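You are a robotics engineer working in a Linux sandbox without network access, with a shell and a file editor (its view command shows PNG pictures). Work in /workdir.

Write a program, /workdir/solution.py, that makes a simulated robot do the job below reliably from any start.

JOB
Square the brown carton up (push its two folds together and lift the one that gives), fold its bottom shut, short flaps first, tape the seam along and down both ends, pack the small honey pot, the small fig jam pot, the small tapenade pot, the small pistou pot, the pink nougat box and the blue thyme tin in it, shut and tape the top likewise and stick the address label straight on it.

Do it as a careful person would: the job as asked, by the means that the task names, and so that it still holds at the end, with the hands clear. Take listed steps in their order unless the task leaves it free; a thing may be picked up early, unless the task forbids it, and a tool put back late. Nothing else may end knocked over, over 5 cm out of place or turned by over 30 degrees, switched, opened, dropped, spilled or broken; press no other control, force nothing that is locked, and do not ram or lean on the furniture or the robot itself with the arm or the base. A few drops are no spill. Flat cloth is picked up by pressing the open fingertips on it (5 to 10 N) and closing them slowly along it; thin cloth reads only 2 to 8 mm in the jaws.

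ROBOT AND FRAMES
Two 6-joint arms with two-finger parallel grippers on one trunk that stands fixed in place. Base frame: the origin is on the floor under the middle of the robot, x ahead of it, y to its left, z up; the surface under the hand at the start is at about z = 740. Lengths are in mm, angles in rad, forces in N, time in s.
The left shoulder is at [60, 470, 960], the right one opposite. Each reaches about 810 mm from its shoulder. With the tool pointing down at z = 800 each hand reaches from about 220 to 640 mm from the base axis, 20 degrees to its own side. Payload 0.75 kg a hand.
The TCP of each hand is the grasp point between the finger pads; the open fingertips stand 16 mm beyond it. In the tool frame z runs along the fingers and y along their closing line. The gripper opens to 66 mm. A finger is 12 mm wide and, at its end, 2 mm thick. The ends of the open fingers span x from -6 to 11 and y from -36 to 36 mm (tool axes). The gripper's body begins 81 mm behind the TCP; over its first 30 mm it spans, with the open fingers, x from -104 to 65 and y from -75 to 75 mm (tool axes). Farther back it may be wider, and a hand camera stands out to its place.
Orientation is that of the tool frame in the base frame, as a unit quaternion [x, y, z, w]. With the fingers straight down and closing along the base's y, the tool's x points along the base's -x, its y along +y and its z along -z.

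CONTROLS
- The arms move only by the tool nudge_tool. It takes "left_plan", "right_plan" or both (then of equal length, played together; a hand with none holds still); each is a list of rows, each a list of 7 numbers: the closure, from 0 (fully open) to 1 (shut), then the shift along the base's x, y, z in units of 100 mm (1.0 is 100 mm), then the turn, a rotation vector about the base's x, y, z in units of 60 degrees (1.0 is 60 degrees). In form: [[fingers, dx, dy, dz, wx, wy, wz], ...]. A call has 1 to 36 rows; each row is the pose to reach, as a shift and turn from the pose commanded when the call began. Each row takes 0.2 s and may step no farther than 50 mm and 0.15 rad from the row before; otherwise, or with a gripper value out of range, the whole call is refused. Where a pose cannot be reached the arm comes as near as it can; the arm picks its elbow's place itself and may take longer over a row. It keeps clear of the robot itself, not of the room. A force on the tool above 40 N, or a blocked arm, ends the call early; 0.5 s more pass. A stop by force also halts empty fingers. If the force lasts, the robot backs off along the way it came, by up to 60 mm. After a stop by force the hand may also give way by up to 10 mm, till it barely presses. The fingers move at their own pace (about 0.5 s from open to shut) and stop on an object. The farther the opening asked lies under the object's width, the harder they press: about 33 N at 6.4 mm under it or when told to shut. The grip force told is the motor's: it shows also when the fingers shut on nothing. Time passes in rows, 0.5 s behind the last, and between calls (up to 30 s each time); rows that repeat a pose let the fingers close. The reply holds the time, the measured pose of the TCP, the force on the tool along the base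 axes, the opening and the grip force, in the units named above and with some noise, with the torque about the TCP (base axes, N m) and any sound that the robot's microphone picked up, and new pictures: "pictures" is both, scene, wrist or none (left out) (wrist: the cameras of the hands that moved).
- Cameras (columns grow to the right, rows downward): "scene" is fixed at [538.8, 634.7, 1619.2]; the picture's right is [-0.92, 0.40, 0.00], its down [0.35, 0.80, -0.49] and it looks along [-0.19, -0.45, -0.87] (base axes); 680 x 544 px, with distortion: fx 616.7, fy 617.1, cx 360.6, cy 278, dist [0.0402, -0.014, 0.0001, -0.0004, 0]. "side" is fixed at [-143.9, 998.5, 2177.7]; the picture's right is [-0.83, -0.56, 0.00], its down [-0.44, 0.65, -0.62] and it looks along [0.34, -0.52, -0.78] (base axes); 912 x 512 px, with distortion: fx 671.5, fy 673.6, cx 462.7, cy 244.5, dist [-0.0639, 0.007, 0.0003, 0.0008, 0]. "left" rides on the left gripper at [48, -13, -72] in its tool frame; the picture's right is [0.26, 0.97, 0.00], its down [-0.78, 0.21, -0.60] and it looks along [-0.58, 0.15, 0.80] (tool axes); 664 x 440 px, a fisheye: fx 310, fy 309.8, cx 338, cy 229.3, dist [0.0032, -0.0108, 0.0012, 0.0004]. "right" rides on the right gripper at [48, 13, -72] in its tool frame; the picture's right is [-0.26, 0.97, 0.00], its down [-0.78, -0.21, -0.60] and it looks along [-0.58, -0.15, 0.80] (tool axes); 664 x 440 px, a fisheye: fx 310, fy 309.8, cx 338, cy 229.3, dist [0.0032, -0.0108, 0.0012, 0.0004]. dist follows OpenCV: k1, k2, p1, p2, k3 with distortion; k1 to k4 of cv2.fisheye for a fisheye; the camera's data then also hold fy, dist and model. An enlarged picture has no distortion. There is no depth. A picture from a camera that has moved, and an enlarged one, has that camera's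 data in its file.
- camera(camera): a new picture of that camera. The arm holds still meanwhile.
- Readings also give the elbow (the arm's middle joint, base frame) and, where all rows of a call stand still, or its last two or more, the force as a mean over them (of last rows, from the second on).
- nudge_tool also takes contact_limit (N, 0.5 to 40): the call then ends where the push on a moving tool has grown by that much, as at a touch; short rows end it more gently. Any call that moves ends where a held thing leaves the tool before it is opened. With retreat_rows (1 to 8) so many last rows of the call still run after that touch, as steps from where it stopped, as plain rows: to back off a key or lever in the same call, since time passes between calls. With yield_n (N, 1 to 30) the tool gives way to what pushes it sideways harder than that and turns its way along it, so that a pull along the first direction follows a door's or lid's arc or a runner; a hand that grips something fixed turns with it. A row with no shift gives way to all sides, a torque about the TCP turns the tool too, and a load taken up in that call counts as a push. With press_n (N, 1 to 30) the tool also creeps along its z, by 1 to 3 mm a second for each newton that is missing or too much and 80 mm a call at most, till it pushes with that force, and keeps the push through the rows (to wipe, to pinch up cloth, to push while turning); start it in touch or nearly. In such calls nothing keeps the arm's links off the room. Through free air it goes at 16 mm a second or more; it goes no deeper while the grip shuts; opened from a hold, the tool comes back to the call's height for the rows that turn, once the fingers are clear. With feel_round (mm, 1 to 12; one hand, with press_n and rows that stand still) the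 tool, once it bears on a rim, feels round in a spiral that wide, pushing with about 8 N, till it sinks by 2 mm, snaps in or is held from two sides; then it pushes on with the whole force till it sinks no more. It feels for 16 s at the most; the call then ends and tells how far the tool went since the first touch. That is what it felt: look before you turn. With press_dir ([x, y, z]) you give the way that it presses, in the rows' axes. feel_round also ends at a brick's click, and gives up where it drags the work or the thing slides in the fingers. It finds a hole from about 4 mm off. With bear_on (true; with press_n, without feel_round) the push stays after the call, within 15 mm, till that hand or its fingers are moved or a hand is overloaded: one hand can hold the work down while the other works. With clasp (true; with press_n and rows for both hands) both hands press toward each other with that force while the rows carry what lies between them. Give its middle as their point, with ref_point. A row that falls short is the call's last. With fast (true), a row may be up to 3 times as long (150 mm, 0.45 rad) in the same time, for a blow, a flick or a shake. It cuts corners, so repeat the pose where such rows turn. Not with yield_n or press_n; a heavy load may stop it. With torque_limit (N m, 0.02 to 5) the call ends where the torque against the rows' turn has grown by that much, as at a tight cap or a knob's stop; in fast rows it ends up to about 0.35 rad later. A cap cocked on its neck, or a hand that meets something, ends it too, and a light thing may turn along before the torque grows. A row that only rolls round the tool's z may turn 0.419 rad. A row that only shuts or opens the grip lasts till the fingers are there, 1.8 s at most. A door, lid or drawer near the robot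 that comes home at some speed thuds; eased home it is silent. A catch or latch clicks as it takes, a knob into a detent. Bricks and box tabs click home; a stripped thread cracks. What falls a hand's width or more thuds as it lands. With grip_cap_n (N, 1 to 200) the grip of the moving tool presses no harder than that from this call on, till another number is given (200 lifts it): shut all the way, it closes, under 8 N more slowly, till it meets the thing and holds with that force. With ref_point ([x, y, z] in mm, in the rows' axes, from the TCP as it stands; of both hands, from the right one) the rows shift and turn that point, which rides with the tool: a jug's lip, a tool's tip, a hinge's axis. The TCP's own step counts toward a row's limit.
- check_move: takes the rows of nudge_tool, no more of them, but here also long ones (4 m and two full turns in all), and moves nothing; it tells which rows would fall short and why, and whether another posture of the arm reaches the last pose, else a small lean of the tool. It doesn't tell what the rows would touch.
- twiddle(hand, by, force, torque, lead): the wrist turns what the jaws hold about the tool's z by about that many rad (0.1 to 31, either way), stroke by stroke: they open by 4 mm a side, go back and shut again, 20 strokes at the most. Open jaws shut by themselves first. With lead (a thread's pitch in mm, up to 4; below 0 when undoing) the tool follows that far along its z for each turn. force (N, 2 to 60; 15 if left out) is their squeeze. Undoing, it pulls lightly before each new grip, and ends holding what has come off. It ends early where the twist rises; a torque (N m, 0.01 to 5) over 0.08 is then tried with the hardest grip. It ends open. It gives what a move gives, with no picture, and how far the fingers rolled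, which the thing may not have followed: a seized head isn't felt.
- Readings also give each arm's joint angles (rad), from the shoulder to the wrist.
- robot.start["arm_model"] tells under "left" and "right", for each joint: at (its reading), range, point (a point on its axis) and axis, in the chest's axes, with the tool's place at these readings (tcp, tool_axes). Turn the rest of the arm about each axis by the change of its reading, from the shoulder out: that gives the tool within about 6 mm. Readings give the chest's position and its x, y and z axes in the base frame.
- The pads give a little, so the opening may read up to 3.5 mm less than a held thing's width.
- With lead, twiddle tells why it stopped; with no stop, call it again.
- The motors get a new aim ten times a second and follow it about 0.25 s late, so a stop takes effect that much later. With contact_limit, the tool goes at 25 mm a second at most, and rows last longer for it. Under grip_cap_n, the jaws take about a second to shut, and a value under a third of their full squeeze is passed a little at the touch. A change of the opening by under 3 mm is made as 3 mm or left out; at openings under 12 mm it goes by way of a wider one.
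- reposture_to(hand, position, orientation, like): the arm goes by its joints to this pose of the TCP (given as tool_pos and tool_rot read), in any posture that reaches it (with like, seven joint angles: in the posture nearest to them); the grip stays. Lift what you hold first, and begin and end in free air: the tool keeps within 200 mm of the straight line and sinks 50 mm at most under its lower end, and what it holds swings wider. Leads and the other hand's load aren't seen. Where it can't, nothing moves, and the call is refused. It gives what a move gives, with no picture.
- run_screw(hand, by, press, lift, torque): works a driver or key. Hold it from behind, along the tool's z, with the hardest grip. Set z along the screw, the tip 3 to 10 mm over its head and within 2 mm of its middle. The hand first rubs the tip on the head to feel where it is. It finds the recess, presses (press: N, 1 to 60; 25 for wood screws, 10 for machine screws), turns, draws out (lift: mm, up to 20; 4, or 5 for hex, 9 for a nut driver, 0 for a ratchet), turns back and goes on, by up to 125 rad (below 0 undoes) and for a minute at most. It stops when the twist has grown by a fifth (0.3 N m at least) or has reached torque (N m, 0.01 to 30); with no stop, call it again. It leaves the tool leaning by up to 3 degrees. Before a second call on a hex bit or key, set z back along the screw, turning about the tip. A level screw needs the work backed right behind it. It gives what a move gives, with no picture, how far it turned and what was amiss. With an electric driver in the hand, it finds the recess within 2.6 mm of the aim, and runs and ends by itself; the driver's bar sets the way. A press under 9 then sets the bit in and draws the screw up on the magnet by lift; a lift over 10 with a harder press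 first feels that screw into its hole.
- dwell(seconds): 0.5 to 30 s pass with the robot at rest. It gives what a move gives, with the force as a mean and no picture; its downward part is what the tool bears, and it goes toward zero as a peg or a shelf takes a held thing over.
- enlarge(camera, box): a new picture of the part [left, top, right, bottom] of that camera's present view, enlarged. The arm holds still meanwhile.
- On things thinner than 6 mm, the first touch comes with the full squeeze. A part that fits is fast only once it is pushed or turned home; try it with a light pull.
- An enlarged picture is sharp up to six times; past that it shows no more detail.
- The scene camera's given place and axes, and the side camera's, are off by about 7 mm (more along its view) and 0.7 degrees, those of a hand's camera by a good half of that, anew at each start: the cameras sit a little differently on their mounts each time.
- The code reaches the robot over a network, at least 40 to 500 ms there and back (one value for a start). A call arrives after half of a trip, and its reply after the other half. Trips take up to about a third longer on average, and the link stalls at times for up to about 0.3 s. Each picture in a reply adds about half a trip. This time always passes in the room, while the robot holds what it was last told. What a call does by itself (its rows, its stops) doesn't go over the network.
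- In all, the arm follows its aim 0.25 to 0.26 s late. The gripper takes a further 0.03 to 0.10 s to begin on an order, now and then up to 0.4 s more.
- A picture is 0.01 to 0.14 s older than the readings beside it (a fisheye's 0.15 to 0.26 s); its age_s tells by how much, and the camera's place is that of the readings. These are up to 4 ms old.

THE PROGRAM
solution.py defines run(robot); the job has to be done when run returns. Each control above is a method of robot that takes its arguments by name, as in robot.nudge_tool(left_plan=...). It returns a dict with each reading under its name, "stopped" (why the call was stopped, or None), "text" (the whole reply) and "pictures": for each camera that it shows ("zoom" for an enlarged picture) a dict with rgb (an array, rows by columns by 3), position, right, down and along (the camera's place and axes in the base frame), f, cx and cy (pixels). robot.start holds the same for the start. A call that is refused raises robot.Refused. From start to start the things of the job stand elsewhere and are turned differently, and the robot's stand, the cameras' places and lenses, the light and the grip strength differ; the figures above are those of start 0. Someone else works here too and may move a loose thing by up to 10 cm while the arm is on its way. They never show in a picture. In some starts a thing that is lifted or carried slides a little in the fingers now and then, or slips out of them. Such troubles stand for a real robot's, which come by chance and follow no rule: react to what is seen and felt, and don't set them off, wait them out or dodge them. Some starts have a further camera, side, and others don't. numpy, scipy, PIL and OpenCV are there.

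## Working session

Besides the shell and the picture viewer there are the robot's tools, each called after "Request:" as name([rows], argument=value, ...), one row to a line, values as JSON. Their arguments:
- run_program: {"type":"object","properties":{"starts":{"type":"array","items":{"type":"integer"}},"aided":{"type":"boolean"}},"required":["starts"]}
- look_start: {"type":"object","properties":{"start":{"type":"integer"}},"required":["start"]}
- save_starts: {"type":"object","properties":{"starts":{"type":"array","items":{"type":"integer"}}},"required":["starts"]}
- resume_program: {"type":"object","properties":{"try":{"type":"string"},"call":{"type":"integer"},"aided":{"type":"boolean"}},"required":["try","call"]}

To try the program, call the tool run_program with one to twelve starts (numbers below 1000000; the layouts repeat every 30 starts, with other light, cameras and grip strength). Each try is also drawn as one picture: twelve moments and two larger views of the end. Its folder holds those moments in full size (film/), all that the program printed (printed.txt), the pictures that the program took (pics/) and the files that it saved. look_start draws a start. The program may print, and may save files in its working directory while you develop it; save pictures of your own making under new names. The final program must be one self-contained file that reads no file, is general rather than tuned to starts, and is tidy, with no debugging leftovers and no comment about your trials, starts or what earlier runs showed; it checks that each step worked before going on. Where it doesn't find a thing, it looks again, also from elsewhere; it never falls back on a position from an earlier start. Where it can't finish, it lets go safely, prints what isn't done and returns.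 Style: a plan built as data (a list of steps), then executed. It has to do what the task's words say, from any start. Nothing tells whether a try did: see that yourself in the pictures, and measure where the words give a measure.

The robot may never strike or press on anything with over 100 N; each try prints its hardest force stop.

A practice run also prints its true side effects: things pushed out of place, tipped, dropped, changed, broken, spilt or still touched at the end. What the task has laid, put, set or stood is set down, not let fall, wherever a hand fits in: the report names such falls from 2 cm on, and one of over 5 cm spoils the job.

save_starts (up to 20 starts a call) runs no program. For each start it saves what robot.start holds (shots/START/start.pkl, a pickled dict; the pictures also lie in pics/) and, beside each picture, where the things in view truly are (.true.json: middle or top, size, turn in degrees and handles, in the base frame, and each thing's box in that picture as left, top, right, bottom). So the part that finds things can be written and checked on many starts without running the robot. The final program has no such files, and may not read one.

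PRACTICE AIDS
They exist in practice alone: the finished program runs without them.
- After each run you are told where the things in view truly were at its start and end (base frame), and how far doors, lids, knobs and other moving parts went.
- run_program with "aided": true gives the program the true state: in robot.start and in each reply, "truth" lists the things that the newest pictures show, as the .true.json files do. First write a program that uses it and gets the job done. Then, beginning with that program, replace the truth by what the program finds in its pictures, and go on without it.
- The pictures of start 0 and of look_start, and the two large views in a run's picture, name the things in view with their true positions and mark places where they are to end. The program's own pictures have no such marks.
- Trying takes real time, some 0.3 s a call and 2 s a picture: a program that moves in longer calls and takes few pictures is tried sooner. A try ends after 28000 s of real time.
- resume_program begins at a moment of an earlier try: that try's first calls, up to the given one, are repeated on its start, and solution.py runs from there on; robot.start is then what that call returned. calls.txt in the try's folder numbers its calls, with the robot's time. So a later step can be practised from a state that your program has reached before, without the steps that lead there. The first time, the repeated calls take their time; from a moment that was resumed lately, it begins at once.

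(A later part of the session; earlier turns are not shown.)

```bash
cd /workdir && sed -n 270,530p lib/g_job.py; cat lib/h_plan.py lib/i_run.py
```

```text
        self.go(left=[on_flap(rest, 8)] + [on_flap(a) for a in np.linspace(rest, 90, 5)] + [self.holder(15, 37, 3, 6)], step=10)
        self.expect(self.carton.but(left=90))
        self.go(right=[presser(5), presser(65), presser(90), presser(120)])
        fold('right')
        height = 72 * cos(most) / sin(most) + 2
        self.go(left=[self.holder(15, 37, 3), self.holder(15, 35, height + 20), self.holder(15, -25, height + 16), self.holder(15, -25, height)], step=10)
        self.go(right=pinch('right', most, 0, .85), hold=2)
        self.go(right=[pinch('right', most, 38, .85), (pinch('right', most, 38)[0] + vec(-8, -25, 50), None)])
        self.hold_down()
        self.expect(carton.but(far=90, near=90, left=90, right=90))
        self.see_carton('right')
        self.holding = True

    def hold_down(self):
        self.go(left=[self.holder(15, -15, 3), self.holder(-10, -15, 3, 2), self.holder(-10, -15, 3, 10)], step=5, hold=1)

    # ------------------------------------------------------------ the tape

    def gun_pose(self, roll, pitch, yaw, up=0, aside=0):
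        """The right hand with the gun at its place on the table, rolled onto its belly and raised by its handle."""
        origin, axes = frame(self.gun)
        G = axes @ rot(Z, yaw) @ rot(Y, pitch) @ rot(X, roll)
        origin = origin + axes @ vec(-min(10, roll), aside, up - (GUN_RIM @ G.T)[:, 2].min())
        return origin + G @ GUN_HOLD, G @ GUN_GRIP

    def take_gun(self):
        arm = self.arms['right']
        if arm.load:
            self.put_gun()
        self.see_gun(self.gun, (110, 110, 25), 320)
        p, R = self.gun_pose(0, 0, 0)
        self.travel('right', (p + 90 * Z, R, .3), (p, R))
        self.go(right=(p + 55 * Z, R))
        self.settle('right')
        seen = place_gun(self.view('right'), self.gun, (12, 12, 4))
        if seen is None:
            raise Trouble('the tape gun is not where it was')
        self.gun = seen
        p, R = self.gun_pose(0, 0, 0)
        self.go(right=[(p + 30 * Z, R), (p, R)], step=12)
        self.go(right=(p, R, 1), hold=3, limits={'grip_cap_n': 200})
        if not 18 < arm.gap < 28:
            raise Trouble('the hand missed the tape gun')
        del self.things['gun']
        arm.cargo = (np.vstack([box_skin(b) for b in GUN_BOXES]) - GUN_HOLD) @ GUN_GRIP
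        self.go(right=[self.gun_pose(*r) for r in GUN_ROLL[1:]], step=10, turn=4)
        arm.load = .4, GUN_GRIP.T @ vec(85, 15, -3)
        self.go(right=self.gun_pose(75, 35, -14, 100), step=10)

    def put_gun(self):
        arm = self.arms['right']
        self.go(right=self.gun_pose(*GUN_ROLL[-1], 25), step=15)
        self.go(right=self.gun_pose(*GUN_ROLL[-1]), step=6)
        arm.unload()
        self.go(right=[self.gun_pose(*r) for r in GUN_ROLL[-2::-1]], step=10, turn=4)
        self.go(right=(None, None, .3), hold=2)
        self.shift('right', 90 * Z)
        self.things['gun'] = gun_boxes(self.gun)

    def tape(self, pitch):
        """Tape the seam and both ends, take the hands back, and see that the strip is there."""
        arm = self.arms['right']
        if not arm.load:
            raise Trouble('the tape gun is not in the hand')
        if not self.holding:
            self.travel('left', self.holder(15, -35, 95), self.holder(-10, -15, 3))
            self.go(left=self.holder(15, -25, 20), step=10)
            self.hold_down()
        self.holding = False
        try:
            self.roll_tape(pitch)
        finally:
            p, R = arm.pose()
            x = (p - R @ GUN_GRIP.T @ GUN_HOLD - self.carton.middle) @ self.carton.axes[:, 0]
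            out = self.carton.axes[:, 0] * (-25 if x < -LONG else 10 if x > LONG else 0)
            self.go(right=[(p + out + 7 * Z, R, None, NO_PUSH), (p + 1.8 * out + 87 * Z, R)], step=8)
            x, y, _ = (self.arms['left'].tip() - self.carton.middle) @ self.carton.axes
            self.go(left=[self.holder(x, y, 3), self.holder(x - 10, y + 40, 55)])
            self.go(right=[self.gun_pose(85, 40, -5, 200, 200), self.gun_pose(75, 35, -14, 100)], step=15)
        self.see_carton('left')
        for part, point, where in (('seam', (0, 0, RIM), (130, 60, 280)), ('near', (-LONG, 0, RIM - 25), (125, 30, 230)),
                                   ('far', (LONG, 0, RIM - 25), (68, 30, 220))):
            self.find(f'the tape ({part})', lambda view: is_taped(view, self.carton, part), 'left', self.carton.at(*point), *where)

    def roll_tape(self, pitch):
        """Roll a strip up the far end, along the seam and down the near end, and cut it there, while the left hand holds
        the flaps down. On the near end the gun stands at this pitch."""
        carton, top, end = self.carton, RIM + 2 + 12, LONG + CARD + 12
        off = np.zeros(3)

        def roller(x, z, pitch, along=0, down=0):
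            """The gun turns in the grip under load, and the hand turns on to make up for that."""
            G = carton.axes @ rot(Y, pitch) @ rot(X, 90)
            reach, force = -G @ GUN_HOLD, carton.axes @ vec(along, 0, -down)
            torque = np.cross(reach, force) / 1000
            moment = (torque + np.cross(G @ vec(85, 15, 0), 3.9 * Z) / 1000) @ G[:, 2]
            twist = np.sign(moment) * np.interp(abs(moment), (0, .5, .8, 1.1), (0, 1.5, 9.5, 14))
            y = np.interp(x, (-120, -95, 95, 120), (-18, -7, -7, -2))
            return carton.at(*off + (x, y, top + z)) - reach + off[2] * (-G[:, 0] - Z), G @ rot(Z, twist) @ GUN_GRIP, None, np.r_[force, torque]

        def press(axis, *state):
            """Press the roller on a face, and note how far from its expected place that is met."""
            self.go(right=[roller(*state[:3]), roller(*state)], step=5, turn=3)
            off[axis] += np.clip(self.lag('right', -GUN_HOLD @ GUN_GRIP) @ carton.axes[:, axis], -12, 12)
            self.go(right=roller(*state), step=5)

        x, y, _ = (self.arms['left'].tip() - carton.middle) @ carton.axes
        self.go(left=self.holder(x, y, 3, 19, 3))
        self.go(right=[roller(end + 28, 28, 70), roller(end + 10, -53, 92)], step=20, turn=4)
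        press(0, end, -53, 92, -LEG_PRESS)
        self.go(right=roller(end, -12, 92, -LEG_PRESS), step=5)
        off[:] = 0, 0, 5
        self.go(right=[roller(end - 8, -17, 96), roller(end - 8, 14, 100), roller(end - 24, 14, 100)], step=6, turn=3)
        press(2, end - 24, 0, 100, 0, 8)
        self.go(right=roller(60, 0, 100, -1, 8), step=6)
        self.go(left=[self.holder(x, y, 10), self.holder(x, 10, 14), self.holder(0, 58, 14), self.holder(0, 58, 3, 14)], step=8)
        self.go(right=roller(-96, 0, 100, -1, 8), step=8)
        self.go(right=[roller(-96, 1, 100), roller(-97, 3, 70), roller(-97, 3, pitch)], left=self.holder(0, 58, 3, 20, -3), step=10, turn=5)
        self.go(right=[roller(-112, 3, pitch), roller(-end - 6, -9, pitch), roller(-end - 6, -23, pitch)], step=5)
        press(0, -end, -23, pitch, LEG_PRESS, 1)
        self.go(right=roller(-end, -55, pitch, LEG_PRESS, 1), step=5)
        self.go(right=[roller(-end, -55, 48, 5), roller(-end - 2, -55, 56, 4), roller(-end - 5, -55, 64, 4)], step=8, turn=4)

    # ------------------------------------------------------------ the goods

    def pack(self, name, spot, grips):
        """Set one of the goods on a spot of the carton's floor. Grips are the ways the hand can stand there: yaw, pitch, lean."""
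        end, span = self.carton.at(*spot, CARD / 2 - SHORT_RIM), 120 if name in self.packed else 30
        if name not in self.packed:
            self.fetch(name, end, grips)
        self.packed[name] = self.find(f'the packed {name}', lambda view: place_good(view, name, end, span, end[2]), 'left', self.carton.middle, 110, 82, 300)

    def fetch(self, name, end, grips):
        arm, carton, size = self.arms['left'], self.carton, GOODS[name]
        hold = vec(0 if size is POT else 14, 0, size[2] - 18)

        def closure(spare):
            return max(0, 1 - (size[1] + spare) / 66)

        def hand(p, axes, grip, up=0, closed=None):
            return tip_at(p + axes @ hold + up * Z, axes @ grip, closed)

        def way(place, turn, grip):
            start, axes = frame((*place[:2], place[2] + turn), BOARD)
            back, clear = wrap(heading(carton.axes[:, 0]) - place[2] - turn), (start[1] - carton.middle[1] - 195) / (start[1] - end[1])
            return [hand(start, axes, grip, up, closed) for up, closed in ((60, closure(17)), (40, None), (0, None), (60, None))] + [
                hand(start + t * (end - start), rot(Z, back * t) @ axes, grip, 205) for t in np.linspace(np.clip(clear, 0, .5), 1, 4)]

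        place = self.see_good(name, self.goods[name], 300)
        options = [(turn, rot(Z, yaw) @ aim(-Z, X) @ rot(Y, pitch) @ rot(X, lean), k) for k, (yaw, pitch, lean) in enumerate(grips)
                   for turn in range(0, 360, 20 if size is POT else 180)]
        turn, grip, _ = max(options, key=lambda o: self.ease('left', way(place, *o[:2]), [name, 'board']) - abs(wrap(place[2] + o[0])) / 20000 - .03 * o[2])
        above, hover, *rest = way(place, turn, grip)
        self.travel('left', above, *rest, hand(end, carton.axes, grip))
        self.go(left=hover, step=15)
        self.settle('left')
        seen = place_good(self.view('left'), name, place, 12, BOARD)
        if seen is None or abs(wrap(seen[2] - place[2], 180)) > 12:
            raise Trouble(f'the {name} is not where it was')
        place = vec(*seen[:2], place[2] + wrap(seen[2] - place[2], 180))
        _, hover, down, *carry = way(place, turn, grip)
        self.go(left=[hover, down], step=8)
        if self.lag('left')[2] > 7:
            raise Trouble(f'the fingers did not get round the {name}')
        self.go(left=(None, None, 1), hold=5, limits={'grip_cap_n': 12})
        if abs(arm.gap - size[1] + 2) > 6:
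            self.go(left=(None, None, closure(17)), hold=2, limits={'grip_cap_n': 200})
            raise Trouble(f'the hand missed the {name}')
        del self.things[name]
        arm.cargo, arm.load = (box_skin(good_box(name, place), 15) - down[0]) @ down[1], (.1, 16 * Z)
        inside = (arm.skin(arm.follow([*carry, hand(end, carton.axes, grip)], arm.q)[-1:], size[1] + 8)[0] - carton.middle) @ carton.axes
        inside = inside[inside[:, 2] < RIM + FLAP]
        middle = end - carton.axes @ ((inside.min(0) + inside.max(0)) / 2 * [1, 1, 0])
        try:
            self.go(left=[*carry, hand(middle, carton.axes, grip, 205)])
            self.settle('left')
            self.go(left=[hand(p, carton.axes, grip, up) for p, up in ((middle, 56), (end, 50), (end, 10))], step=12)
            self.go(left=hand(end, carton.axes, grip, -5), step=4)
            if self.lag('left')[2] > 16:
                raise Trouble(f'the {name} does not reach the floor of the carton')
        except Trouble:
            here = arm.pose()[0]
            if arm.load:
                back = carry[:1] + [w for w in carry[1:] if norm((w[0] - down[0])[:2]) < norm((here - down[0])[:2])]
                self.go(left=[(vec(*here[:2], back[-1][0][2]), None), *back[::-1], down], step=15)
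            elif abs(here[1] - carton.middle[1]) < WIDE:
                self.packed[name] = end
            arm.unload()
            self.go(left=(None, None, closure(12)), hold=3, limits={'grip_cap_n': 200})
            raise
        arm.unload()
        self.packed[name] = end
        self.go(left=hand(end, carton.axes, grip, -3, closure(9)), hold=3)
        self.go(left=[hand(p, carton.axes, grip, up) for p, up in ((end, 40), (middle, 56), (middle, 205))], step=15, limits={'grip_cap_n': 200})

    # ------------------------------------------------------------ the label

    def wiper(self, x, y, z, force=0):
        return self.holder(x, LABEL_ASIDE + y, 3 + z, force, grip=.6)

    def see_label(self, x, z, span):
        """How far the label is off the place x along the carton and z above it, as the left hand's camera sees it."""
        p, turn = self.carton.at(x, LABEL_ASIDE, RIM + 2 + z), heading(self.carton.axes[:, 0])
        place = vec(*p[:2], turn)
        return self.find('the label', lambda view: place_label(view, place, span, p[2]), 'left', p, 130, 70, 260) - place

    def lay_label(self):
        """Take the label by its free end, lay it along the seam on one flap and press its other end on."""
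        self.label = self.find('the label', lambda view: place_label(view, self.label, (110, 110, 25)), 'right', vec(*self.label[:2], LABEL_TOP), 160, 60, 240)
        origin, axes = frame(self.label, LABEL_TOP)
        self.things['feeder'], off = feeder_boxes(self.label), np.zeros(3)

        def pinch(x, z, tilt, grip=None):
            return tip_at(origin + axes @ vec(x - LABEL_HALF[0] + 13, 0, z), axes @ aim(cos(tilt) * X - sin(tilt) * Z, Y), grip)

        def lay(x, z, tilt):
            turn = rot(Z, -off[2])
            middle = self.carton.at(0, LABEL_ASIDE, RIM + 2 + z) - turn @ vec(*off[:2], 0)
            return tip_at(middle + turn @ self.carton.axes[:, 0] * x, turn @ self.carton.axes @ aim(cos(tilt) * X - sin(tilt) * Z, Y), None)

        self.travel('right', pinch(-45, 12, 15, .6), pinch(0, 0, 15), lay(-38, 70, 5), lay(-42, 6, 22))
        self.go(right=pinch(-25, 3, 15))
        self.settle('right')
        self.go(right=pinch(0, 0, 15), step=8)
        self.go(right=(None, None, 1), hold=3)
        self.go(right=[pinch(-4, 8, 10), pinch(-15, 30, 5)], step=5)
        self.go(right=[pinch(-40, 90, 5), lay(-38, 70, 5)], step=15)
        self.settle('right')
        try:
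            off[:] = self.see_label(4, 66, (25, 25, 27))
        except Trouble:
            self.go(right=[pinch(-40, 90, 5), pinch(-15, 30, 5), pinch(0, 2, 15), pinch(0, 2, 15, .6), pinch(-45, 12, 15)], step=10)
            raise
        self.labelled, self.things['label'] = True, [box((-60, -50, 0), (60, 50, 70), self.carton.at(0, LABEL_ASIDE, RIM), self.carton.axes)]
        self.travel('left', self.wiper(27, 120, 70), self.wiper(27, 0, 0))
        del self.things['label']
        self.go(right=lay(-38, 42, 5), step=10)
        self.go(right=[lay(-38, 25, 5), lay(-41, 14, 14), lay(-42, 6, 22)], step=4, turn=3)
        self.go(left=[self.wiper(27, 0, 30), self.wiper(27, 0, 0), self.wiper(27, 0, 0, 8)], step=10)
        self.go(left=self.wiper(12, 0, 0, 8), step=5)
        self.go(right=(None, None, .85), hold=2)
        self.go(right=[lay(-70, 6, 22), lay(-100, 25, 22)], step=5)
        self.go(right=lay(-110, 80, 22))

    def stick_label(self):
        """Lay the label on, wipe it down from end to end, and see that it is straight."""
        if self.labelled:
            self.travel('left', self.wiper(12, 0, 50), self.wiper(12, 0, 0))
            self.go(left=[self.wiper(12, 0, 0), self.wiper(12, 0, 0, 8)], step=10)
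        else:
            self.lay_label()
        self.go(left=[self.wiper(-34, 0, 0, 8), self.wiper(34, 0, 0, 8)], step=8)
        self.go(left=[self.wiper(34, 0, 0), self.wiper(34, 0, 20), self.wiper(20, 130, 90)])
        if abs(self.see_label(0, 0, (40, 40, 27))[2]) > 8:
            raise Trouble('the label is not straight')


SQUARED_Y, LEG_PRESS, LABEL_ASIDE = -14, 5.6, 38
GUN_ROLL = [(0, 0, 0), (8, 3, 0), (16, 6, 0), (30, 10, -3), (45, 15, -6), (60, 22, -10), (70, 30, -14)]

# ---------------------------------------------------------------- the plan

def both(*row):
    return {'left': row, 'right': row}


PLAN = [
    ('find the flat carton', 'calibrate', {}),
    ('find the goods, the tape gun and the label', 'survey', {}),
    ('slide the flat carton clear', 'slide_flat', {}),
    ('square the carton up', 'square', {}),
    ('stand it on its top', 'tip', dict(place=vec(410, 30), axes=rot(Z, 90), contact=(0, -40, 0))),
    ('fold the short bottom flaps', 'fold_short', dict(most=128, tilts=both(45, 45, 38, 16), lean=both(0, 0, 0, 0), aside=both(0, 0, 0, 0))),
    ('turn the seam away from the robot', 'swing', dict(place=vec(402, -48))),
    ('fold the long bottom flaps', 'fold_long', dict(tilt=75, most=82, eye=1)),
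    ('take the tape gun', 'take_gun', {}),
    ('tape the bottom', 'tape', dict(pitch=38)),
    ('put the tape gun back', 'put_gun', {}),
    ('turn to the top', 'other_end', {}),
    ('lay the carton on its end wall', 'tip', dict(place=vec(390, 0), axes=rot(Y, 90), contact=(-40, 0, -15))),
    ('stand it on its bottom', 'tip', dict(place=vec(392, 28), axes=EYE3, contact=(-45, 0, 30))),
    ('push it toward the goods', 'shove', dict(hand='right', place=vec(398, 75))),
    ('pack the honey pot', 'pack', dict(name='honey pot', spot=(65, -31), grips=[(342, 21, -8)])),
    ('pack the fig jam pot', 'pack', dict(name='fig jam pot', spot=(65, 31), grips=[(30, 24, 4)])),
    ('pack the tapenade pot', 'pack', dict(name='tapenade pot', spot=(7, -33), grips=[(150, -18, 12)])),
    ('pack the pistou pot', 'pack', dict(name='pistou pot', spot=(7, 33), grips=[(210, -18, -12)])),
    ('pack the nougat box', 'pack', dict(name='nougat box', spot=(-62, -27), grips=[(180, 9, 12), (0, -30, -10)])),
    ('pack the thyme tin', 'pack', dict(name='thyme tin', spot=(-62, 27), grips=[(180, 9, -12), (0, -30, 10)])),
    ('fold the short top flaps', 'fold_short', dict(most=112, tilts={'left': (0, -3, 0, 6), 'right': (35, 37, 36, 32)},
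                                                    lean={'left': (20, 10, 3, 3), 'right': (20, 15, 7, 7)},
                                                    aside={'left': (15, -8, -4, -4), 'right': (-20, -10, -7, -7)})),
    ('push the carton toward the tape gun', 'shove', dict(hand='left', place=vec(398, -28))),
    ('fold the long top flaps', 'fold_long', dict(tilt=60, most=61, eye=-1)),
    ('take the tape gun', 'take_gun', {}),
    ('tape the top', 'tape', dict(pitch=42)),
    ('put the tape gun back', 'put_gun', {}),
    ('stick the label on', 'stick_label', {}),
    ('take the hands away', 'park', dict(hands=HANDS)),
]


def run(robot):
    job = Job(robot)
    for k, step in enumerate(PLAN):
        if not job.attempt(*step):
            job.give_up()
            print('Not done:', '; '.join(title for title, _, _ in PLAN[k:]))
            return
    print('The carton is packed, taped and labelled.')
```

```bash
cd /workdir && cat lib/e_sight.py lib/e_view.py
```

```text
# ---------------------------------------------------------------- pictures from the hands' cameras

def cast(origin, rays, boxes):
    """How far each ray goes until it meets one of the boxes."""
    best = np.full(len(rays), np.inf)
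    for middle, axes, half in boxes:
        o, d = (origin - middle) @ axes, rays @ axes + 1e-9
        a, b = (-half - o) / d, (half - o) / d
        enter, leave = np.minimum(a, b).max(1), np.maximum(a, b).min(1)
        best = np.where((enter < leave) & (enter > 0), np.minimum(enter, best), best)
    return best


def sample(image, uv):
    flat = np.vstack([uv.reshape(-1, 2), [0, 0]]).astype(np.float32)[:, None]
    parts = [cv2.remap(image, flat[k:k + 30000], None, cv2.INTER_LINEAR) for k in range(0, len(flat), 30000)]
    return np.concatenate(parts)[:-1].reshape(uv.shape[:-1] + image.shape[2:])


class View:
    """A fisheye picture, the joint readings that go with it, and which of its pixels the robot does not hide."""

    def __init__(self, arm, other, picture):
        self.arm, self.q = arm, arm.q
        p, R = arm.read_pose(arm.q)
        self.mount = R.T @ (picture['position'] - p), R.T @ np.array([picture[k] for k in ('right', 'down', 'along')]).T
        self.focus, self.centre, self.dist = vec(picture['f'], picture['fy']), vec(picture['cx'], picture['cy']), picture['dist']
        self.rgb = cv2.GaussianBlur(picture['rgb'].astype(np.float32), (0, 0), .7)
        self.camera = self.pose()
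        rows, columns = self.rgb.shape[:2]
        uv = np.stack(np.meshgrid(np.arange(1.5, columns, 4), np.arange(1.5, rows, 4)), -1)
        p, R = arm.pose()
        fingers = [(p + R @ c, R, half + 1.5) for name, (c, _, half) in hand_boxes(arm.side, arm.gap).items() if 'finger' in name]
        rays = self.rays(uv.reshape(-1, 2))
        own, others = (np.isfinite(cast(self.camera[0], rays, boxes)).reshape(uv.shape[:2]) for boxes in (fingers, other.boxes()))
        own &= cv2.erode(self.rgb.max(-1), np.ones((7, 7)))[2::4, 2::4] < 100
        hidden = own | others | (norm(uv - self.centre) > 1.04 * self.focus[0])
        self.free = cv2.resize(np.float32(~hidden), (columns, rows), interpolation=cv2.INTER_NEAREST)

    def pose(self, errors=None):
        e = self.arm.errors if errors is None else errors
        p, R = self.arm.pose(self.q, e)
        return p + R @ (self.mount[0] + e[12:15]), R @ expm(np.radians(e[15:18])) @ self.mount[1]

    def stretch(self, angle):
        return 1 + sum(k * np.minimum(angle, 1.3) ** (2 * n + 2) for n, k in enumerate(self.dist))

    def project(self, points, camera=None):
        origin, axes = camera or self.camera
        d = (points - origin) @ axes
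        r = norm(d[..., :2]) + 1e-9
        angle = np.arctan2(r, d[..., 2])
        return self.centre + self.focus * d[..., :2] * (angle * self.stretch(angle) / r)[..., None]

    def rays(self, uv):
        xy = (uv - self.centre) / self.focus
        r = angle = norm(xy) + 1e-9
        for _ in range(5):
            angle = r / self.stretch(angle)
        return np.column_stack([xy * (np.sin(angle) / r)[:, None], np.cos(angle)]) @ self.camera[1].T

    def across(self, points, along, out):
        """Where edge points lie in the picture, and the unit steps across their edges there, toward out."""
        uv = self.project(points)
        step = unit(self.project(points + along) - uv)[:, ::-1] * [1, -1]
        return uv, step * np.sign(((self.project(points + out) - uv) * step).sum(1))[:, None]

    def trace(self, uv, step, like, reach):
        """For each expected edge point: how far along its step a thing of this likeness ends, or nan."""
        s = np.arange(-reach - 4, reach + 5)
        line = uv[:, None] + step[:, None] * s[:, None]
        rgb, free = sample(self.rgb, line), sample(self.free, line) > .99
        alike = like(rgb)
        change = np.pad(norm(rgb[:, 2:] - rgb[:, :-2]), ((0, 0), (1, 1)))
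        inside, outside = (alike[:, :-8] + alike[:, 1:-7]) / 2, (alike[:, 8:] + alike[:, 7:-1]) / 2
        strength = change[:, 4:-4] * inside * np.clip(1.05 + 2 / reach - outside, 0, 1) * free[:, :-8] * free[:, 8:]
        best, rows = (strength * (1 - .4 * (s[4:-4] / reach) ** 2)).argmax(1), np.arange(len(uv))
        near = best[:, None] + 4 + np.arange(-2, 3)
        weight = change[rows[:, None], near] ** 3 + 1e-6
        return np.where(strength[rows, best] > 12, (weight * s[near]).sum(1) / weight.sum(1), np.nan)


class Match:
    """Edges that were expected in a view, and where they were found."""

    def __init__(self, view, edges, like, reach):
        uv, step = view.across(*edges)
        off = view.trace(uv, step, like, reach)
        self.view, self.used, self.count = view, np.isfinite(off), (sample(view.free, uv - 5 * step) * sample(view.free, uv + 5 * step) > .9).sum()
        self.step, self.found = step[self.used], (uv + step * off[:, None])[self.used]
        self.hits = (abs(off[self.used]) < 1.5).sum()
        self.share = self.hits / max(self.count, 30)

    def misfit(self, points, camera=None):
        return ((self.view.project(points[self.used], camera) - self.found) * self.step).sum(1)


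def ramp(x, low, high):
    return np.clip((x - low) / (high - low), 0, 1)


def tints(rgb):
    """Red over green and green over blue as shares of the brightness, and the brightness."""
    r, g, b = np.moveaxis(rgb, -1, 0)
    return (r - g) / (r + g + b + 30), (g - b) / (r + g + b + 30), (r + g + b) / 3


def brown(rgb):
    warm, yellow, light = tints(rgb)
    return ramp(warm, -.02, 0) * ramp(warm + yellow, .04, .08) * ramp(light, 20, 35)


def hsv(rgb):
    """Hue in degrees from red, saturation, and value."""
    r, g, b = np.moveaxis(rgb, -1, 0)
    return np.degrees(np.arctan2(1.732 * (g - b), 2 * r - g - b)), 1 - (rgb.min(-1) + 2) / (rgb.max(-1) + 2), rgb.max(-1)


def dark(rgb):
    return ramp(rgb.max(-1), 150, 70)


def polygon(corners, step=10, closed=True):
    """Edge points of a level polygon that runs counterclockwise: places, directions along and outward."""
    corners, parts = np.array(corners, float), []
    for a, b in zip(corners, np.roll(corners, -1, 0)[:None if closed else -1]):
        if norm(b - a) > 12:
            t = np.linspace(4, norm(b - a) - 4, int(norm(b - a) / step) + 2)[:, None]
            parts.append(np.stack([a + t * unit(b - a), 0 * t + unit(b - a), 0 * t + np.cross(unit(b - a), Z)]))
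    return np.concatenate(parts, 1)


def moved(edges, place):
    """Edges of a thing at a place (x, y, heading)."""
    out = edges @ rot(Z, place[2]).T
    out[0, :, :2] += place[:2]
    return out


def refine(x, spread, measure, reaches, centre=None):
    """Robust Gauss-Newton. measure(x, reach) looks for edges and gives their misfit as a function of x."""
    x, centre = np.array(x, float), np.array(x if centre is None else centre, float)
    for reach in reaches:
        misfit = measure(x, reach)
        r = misfit(x)
        J = np.array([(misfit(x + d) - r) / .01 for d in np.diag(.01 * spread)]).T
        step = np.zeros(len(x))
        for scale in np.maximum(.7, reach / vec(2, 3, 4, 6, 6, 6)):
            W = J.T / (1 + ((r + J @ step) / scale) ** 2) / (4 + scale ** 2)
            step = -np.linalg.solve(W @ J + np.eye(len(x)), W @ r + (x - centre) / spread)
        x = x + step * spread
    return x


def search(views, edges, like, place, span, width):
    """The place (x, y, heading) within a span of the given one at which a thing's outline best parts its colour from the rest."""
    radius = norm(edges[0, :, :2]).max()
    edges, steps = edges[:, ::edges.shape[1] // 70 + 1], vec(1, 1, np.degrees(1 / radius)) * width * .7
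    grid = [np.linspace(-s, s, 2 * int(np.ceil(s / d)) + 1) + p for p, s, d in zip(place, span, steps)]
    shifts = np.stack(np.meshgrid(grid[0], grid[1], 0), -1).reshape(-1, 1, 3)
    scores = np.zeros((len(grid[2]), len(shifts)))
    for view in views:
        blur = width * view.focus[0] / norm(view.camera[0] - vec(*place[:2], edges[0, :, 2].mean())) / 2.5
        image = cv2.GaussianBlur((like(view.rgb) - .5) * view.free, (0, 0), blur)
        for k, turn in enumerate(grid[2]):
            points, _, out = edges @ rot(Z, turn).T
            for sign in (1, -1):
                scores[k] += sign * sample(image, view.project(points - sign * width * out + shifts)).mean(1) / len(views)
    k, n = np.unravel_index(scores.argmax(), scores.shape)
    return vec(*shifts[n, 0, :2], grid[2][k]), scores[k, n]


# ---------------------------------------------------------------- the carton in a picture

def card_edges(carton):
    """Points on the rims of both faces of every piece of card: the piece's number, and place, along and outward in its own axes."""
    pieces, parts = [], []
    for k, (_, _, (x, y, z)) in enumerate(carton.boxes()):
        for face in (-z, z):
            parts.append(polygon([(-x, -y, face), (x, -y, face), (x, y, face), (-x, y, face)], 11))
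            parts[-1][2, :, 2] = np.sign(face)
            pieces += [k] * parts[-1].shape[1]
    return np.array(pieces), np.concatenate(parts, 1)


def placed(boxes, pieces, edges):
    """Such edges in the base frame."""
    middles, axes = (np.array([b[k] for b in boxes])[pieces] for k in (0, 1))
    out = np.einsum('nij,knj->kni', axes, edges)
    out[0] += middles
    return out


def outline(view, boxes, pieces, edges):
    """Which of the edges show as a piece's contour, the ways outward from them, and which of them have no card behind them."""
    eye, (points, along, corner) = view.camera[0], placed(boxes, pieces, edges)
    out = unit(np.cross(points - eye, along))
    out *= np.sign((out * corner).sum(1))[:, None]
    own = placed(boxes, pieces, edges[[0, 2]] * [[[1, 1, 1]], [[0, 0, 1]]])[1]
    contour = ((out * own).sum(1) > 0) & ((out * (corner - own)).sum(1) > 0)
    behind = np.min([cast(eye, unit(points + d * out - eye), boxes) for d in (1, 5)], 0) - norm(points - eye)
    seen = contour & (behind > 25)
    return seen, np.stack([points, along, out])[:, seen], np.isinf(behind[seen])


def card_colour(view, boxes):
    """A likeness for card in this picture's light, taken from where the boxes are expected."""
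    uv = view.project(np.vstack([box_skin((middle, axes, .8 * half)) for middle, axes, half in boxes]))
    rgb = sample(view.rgb, uv)
    hue, saturation, _ = hsv(np.vstack([rgb[brown(rgb) * sample(view.free, uv) > .9], [190, 150, 100]]))
    usual, palest = np.median(hue), np.percentile(saturation, 20)

    def like(rgb):
        hue, saturation, value = hsv(rgb)
        return ramp(hue - usual, -7, -3.5) * ramp(hue - usual, 26, 14) * ramp(saturation / palest, .5, .75) * ramp(value, 15, 30)

    return like


def fit_carton(view, carton, like, reaches):
    """Move the carton and its open flaps until its contours lie on those in the picture. Gives it and the share that does."""
    pieces, edges = card_edges(carton)
    loose, shares = [name for name in FLAPS if carton.flaps[name] != 90], []
    slack = 4 if carton.lower == 0 and carton.axes[2, 2] < .5 else 1

    def make(x):
        return carton.but(carton.middle[:2] + x[:2], rot(Z, x[2]) @ carton.axes, x[3], **dict(zip(loose, x[4:])))

    def measure(x, reach):
        seen, shown, outer = outline(view, make(x).boxes(), pieces, edges)
        shares.append(Match(view, shown[:, outer], like, reach).share)
        use = outer | (reach < 9)
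        match, use = Match(view, shown[:, use], like, reach), np.flatnonzero(seen)[use]
        return lambda x: match.misfit(placed(make(x).boxes(), pieces[use], edges[:1, use])[0])

    x = vec(0, 0, 0, carton.skew, *[carton.flaps[name] for name in loose])
    x = refine(x, vec(20, 20, 8, slack, *[2] * len(loose)), measure, reaches, x * [1, 1, 1, slack > 1, *[1] * len(loose)])
    return make(x), shares[-1]


def flap_angle(view, carton, like, name):
    """A flap's angle: the given one, unless its contour is missing there and clear at another."""
    pieces, edges = card_edges(carton)
    own = (pieces == 4 + 2 * FLAPS.index(name)) & (edges[0, :, 1] > -FLAP / 2)

    def fit(angle):
        match = Match(view, outline(view, carton.but(**{name: angle}).boxes(), pieces[own], edges[:, own])[1], like, 3)
        return match.hits / max(match.count, 8), angle

    share, angle = fit(carton.flaps[name])
    if angle == 90 or share > .25:
        return angle
    return max([(.6, angle)] + [fit(a) for a in np.arange(-20, 85, 1.5)])[1]


def place_carton(view, carton):
    """The carton as the picture shows it, starting from how it is expected; None if it is not seen clearly."""
    reaches, like = (22, 16, 11, 8, 6, 4, 3, 3), card_colour(view, carton.boxes())
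    best, share = fit_carton(view, carton, like, reaches)
    if share < .74:
        _, edges, outer = outline(view, carton.boxes(), *card_edges(carton))
        edges = edges[:, outer]
        edges[0, :, :2] -= carton.middle[:2]
        place, _ = search([view], edges, like, vec(*carton.middle[:2], 0), (110, 110, 24), 14)
        other, other_share = fit_carton(view, carton.but(place, rot(Z, place[2]) @ carton.axes), like, reaches)
        best = other if other_share > share + .1 else best
    best, share = fit_carton(view, best.but(**{name: flap_angle(view, best, like, name) for name in FLAPS}), like, reaches[3:])
    return best if share > .74 else None


# ---------------------------------------------------------------- the flat carton and the tape gun in a picture

def fit_edges(view, edges, like, place, span, width):
    """A thing's place near the given one, from its edges as a function of the place; None if too few of them are found."""
    def measure(x, reach):
        own = edges(x)
        matches.append(Match(view, moved(own, x), like, reach))
        return lambda x: matches[-1].misfit(moved(own, x)[0])

    matches = []
    found, _ = search([view], edges(place), like, place, span, width)
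    found = refine(found, vec(15, 15, 8), measure, (16, 12, 8, 6, 4, 3, 3))
    fit_edges.share = matches[-1].share, matches[-1].count
    return found if matches[-1].share > .62 and matches[-1].count > 25 else None


def place_flat(view, place):
    return fit_edges(view, lambda _: FLAT_EDGES, card_colour(view, flat_boxes(place)), place, (110, 110, 30), 14)


def contour(eye, corners):
    """The edge points of a convex body's outline as seen from an eye."""
    middle = corners.mean(0)
    seen = (corners - eye) @ aim(middle - eye, X + Y)
    hull = corners[cv2.convexHull(np.float32(1000 * seen[:, :2] / seen[:, 2:]), returnPoints=False)[:, 0]]
    parts = []
    for a, b in zip(hull, np.roll(hull, -1, 0)):
        count = round(norm(b - a) / 5)
        for p in a + np.outer((np.arange(count) + .5) / max(count, 1), b - a):
            out = unit(np.cross(p - eye, b - a))
            parts.append([p, unit(b - a), out * np.sign(out @ (p - middle))])
    return np.stack(parts, 1)


def red(rgb):
    hue, saturation, value = hsv(rgb)
    return ramp(abs(hue + 2), 22, 14) * ramp(saturation, .08, .2) * ramp(value, 25, 45)


GUN_RED = [np.array([(x, 33 + y * a, GUN_LEVEL + z * b) for x in (-292, -165.7) for y, z in ((11, 12), (8.6, 17.9), (2.8, 20.3))
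                     for a in (-1, 1) for b in (-1, 1)]), RING * 37.8 + vec(-105.7, 60, GUN_LEVEL + 26.8)]


def place_gun(view, place, span):
    """The gun's place, from its red handle and hub."""
    def edges(place):
        origin, axes = frame(place, 0)
        return np.concatenate([contour((view.camera[0] - origin) @ axes, part) for part in GUN_RED], 1)

    return fit_edges(view, edges, red, place, span, 7)


# ---------------------------------------------------------------- labels, and the goods by their labels

def colours(rgb):
    """Red against green, yellow against blue and, counting less, brightness; a change of light only shifts these."""
    return np.log(rgb + 12) @ np.float32([[1, .5, .2], [-1, .5, .2], [0, -1, .2]])


def label_fits(view, place, level, span, half, ground, contrast, pixel, step):
    """Search a level plane for a white rectangle on a ground whose colour differs from it by this contrast.
    Gives the best separate fits as (correlation, place)."""
    size = norm(vec(*half)) + 18
    r, n = int(size / pixel), int(span[0] / pixel)
    x, y = np.meshgrid(*[np.arange(-n - r, n + r + 1) * pixel] * 2)
    uv = view.project(np.stack([x + place[0], y + place[1], 0 * x + level], -1))
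    blur = pixel * view.focus[0] / norm(view.camera[0] - vec(*place[:2], level)) / 3
    rgb = cv2.morphologyEx(sample(cv2.GaussianBlur(view.rgb, (0, 0), blur), uv), cv2.MORPH_CLOSE, np.ones((int(2.3 / pixel + .5) * 2 + 1,) * 2))
    free, image = sample(view.free, uv), colours(rgb)
    layers = [free * layer for layer in (1, image @ np.float32(unit(contrast)), (image ** 2).sum(-1), *np.moveaxis(image, -1, 0))]
    x, y = (a[n:n + 2 * r + 1, n:n + 2 * r + 1] for a in (x, y))
    turns, scores = place[2] + np.arange(-span[2], span[2] + .1, step), []
    for turn in turns:
        u, v = x * cos(turn) + y * sin(turn), y * cos(turn) - x * sin(turn)
        label = np.float32(ramp(np.maximum(abs(u) - half[0], abs(v) - half[1]), pixel, -pixel))
        mask = np.maximum(label, np.float32(ramp(ground(u, v), 0, -2 * pixel)))
        area, total, squares, *sums = (cv2.matchTemplate(layer, mask, cv2.TM_CCORR) + 1e-3 for layer in layers)
        inner, inner_total = (cv2.matchTemplate(layer, label, cv2.TM_CCORR) for layer in layers[:2])
        spread = np.maximum(squares - sum(s * s for s in sums) / area, 0) + mask.sum() * .02 ** 2
        scores.append((total * inner / area - inner_total) * np.sqrt(abs(area) / mask.sum() / spread / np.maximum(inner - inner ** 2 / area, 1)))
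    best, turn = np.max(scores, 0), turns[np.argmax(scores, 0)]
    peaks = np.argwhere(best == cv2.dilate(best, np.ones((r, r))))
    return sorted(((best[j, i], (place[0] + (i - n) * pixel, place[1] + (j - n) * pixel, turn[j, i])) for j, i in peaks), reverse=True)


def find_labels(view, place, level, span, half, ground, contrast, count):
    """The likeliest places of such a label, searched coarsely and then finely."""
    pixel = np.sqrt(norm(vec(*half))) / 2.4
    return [label_fits(view, rough, level, (2 * pixel, 2 * pixel, 9), half, ground, contrast, pixel / 3.5, 1.5)[0]
            for _, rough in label_fits(view, place, level, span, half, ground, contrast, pixel, 9)[:count]]


LID_CONTRAST = {'honey pot': (9, 138, -29), 'fig jam pot': (49, -32, -38), 'tapenade pot': (7, 3, -73), 'pistou pot': (-49, 25, -40),
                'nougat box': (18, 4, -6), 'thyme tin': (-31, -47, -13)}
LID_LABEL = {'nougat box': (14, 18), 'thyme tin': (12.5, 20)}


def place_good(view, name, place, span, foot):
    """The place of one of the goods that stands at this height; a pot has no heading."""
    size, half = GOODS[name], LID_LABEL.get(name, (18.5, 10.5))
    x, y = size[:2] / 2
    rim = np.stack([RING * 23.7, RING]) if size is POT else polygon([(-x, -y, 0), (x, -y, 0), (x, y, 0), (-x, y, 0)], 5)[[0, 2]]

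    def top(u, v):
        return np.hypot(u, v) - 23 if size is POT else np.maximum(abs(u) - x, abs(v) - y) + 1

    def judge(score, found):
        """The correlation, marked down unless a rim lies round the label, and label and top have their colours."""
        origin, axes = frame(found, foot + size[2])
        uv = [view.project(origin + p @ axes.T) for p in (rim[0] - 3.5 * rim[1], rim[0] + 3.5 * rim[1], RING * [half[0] - 4, half[1] - 3, 0])]
        inside, outside, label = (colours(sample(view.rgb, p)) for p in uv)
        label = np.median(label, 0)
        contrast = np.median(inside[abs(rim[1][:, int(size is POT)]) > .6], 0) - label + 1e-6
        return score * (ramp(np.percentile(norm(inside - outside), 35), .03, .15) * ramp(unit(contrast) @ unit(LID_CONTRAST[name]), .78, .88)
                        * ramp(abs(label[0] - .07), .33, .21) * ramp(abs(label[1] - .2), .45, .3) * ramp(sample(view.free, uv[0]).mean(), .5, .8))

    fits = find_labels(view, vec(*place[:2], 0), foot + size[2], (span, span, 90), half, top, LID_CONTRAST[name], 1 + span // 40)
    score, found = max((judge(*fit), fit[1]) for fit in fits)
    place_good.score = score
    return vec(*found) * [1, 1, size is not POT] if score > (.5 if span > 50 else .35) else None


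def place_label(view, place, span, level=LABEL_TOP):
    """The address label's place: on its dark feeder or, at another level, on the carton."""
    def feeder(u, v):
        return np.maximum(abs(u - 28) - 59, abs(v) - 60) - 2

    def card(u, v):
        return np.maximum(abs(u) - LABEL_HALF[0] - 16, abs(v) - LABEL_HALF[1] - 10)

    ground, contrast = (feeder, (0, -.2, -1)) if level == LABEL_TOP else (card, (.4, 1, -.6))
    for score, found in sorted(find_labels(view, place, level, span, LABEL_HALF, ground, contrast, 3), reverse=True):
        points, _, out = moved(polygon([(x * LABEL_HALF[0], y * LABEL_HALF[1], level) for x, y in ((-1, -1), (1, -1), (1, 1), (-1, 1))]), found)
        uv = view.project(points - 4 * out), view.project(points + 4 * out)
        edge = (sample(view.rgb, uv[0]) - sample(view.rgb, uv[1]))[:, 2] > 10
        place_label.score = score, (edge * sample(view.free, uv[1])).mean()
        if score > .45 and (edge * sample(view.free, uv[1])).mean() > .62:
            return vec(*found)
    return None


# ---------------------------------------------------------------- the tape

def is_taped(view, carton, part):
    """True if both edges of a strip of tape are seen all along the seam, or well down the near or the far wall; else None."""
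    if part == 'seam':
        line, facing = [vec(x, 0, RIM + 2) for x in range(-80, 81, 10)], Z
    else:
        facing = X if part == 'far' else -X
        line = [(LONG + CARD) * facing + (RIM - z) * Z for z in range(8, 37, 4)]
    if unit(view.camera[0] - carton.at(*line[0])) @ carton.axes @ facing < .12:
        return None
    uv = view.project(carton.middle + (np.array(line)[:, None] + np.outer(np.arange(-47, 48), Y)) @ carton.axes.T)
    image, free = cv2.blur(colours(sample(view.rgb, uv))[..., :2], (5, 1)), sample(view.free, uv)
    step = (image[:, 8:] - image[:, :-8]) * (free[:, 8:] * free[:, :-8])[..., None]
    edges = np.sqrt(np.maximum(-(step[:, :-48] * step[:, 48:]).sum(-1), 0))
    strip = cv2.dilate(edges, np.ones((1, 9)))[:, np.minimum(edges, .15).sum(0).argmax()]
    return True if (strip < .045).sum() <= (part == 'seam') else None
```

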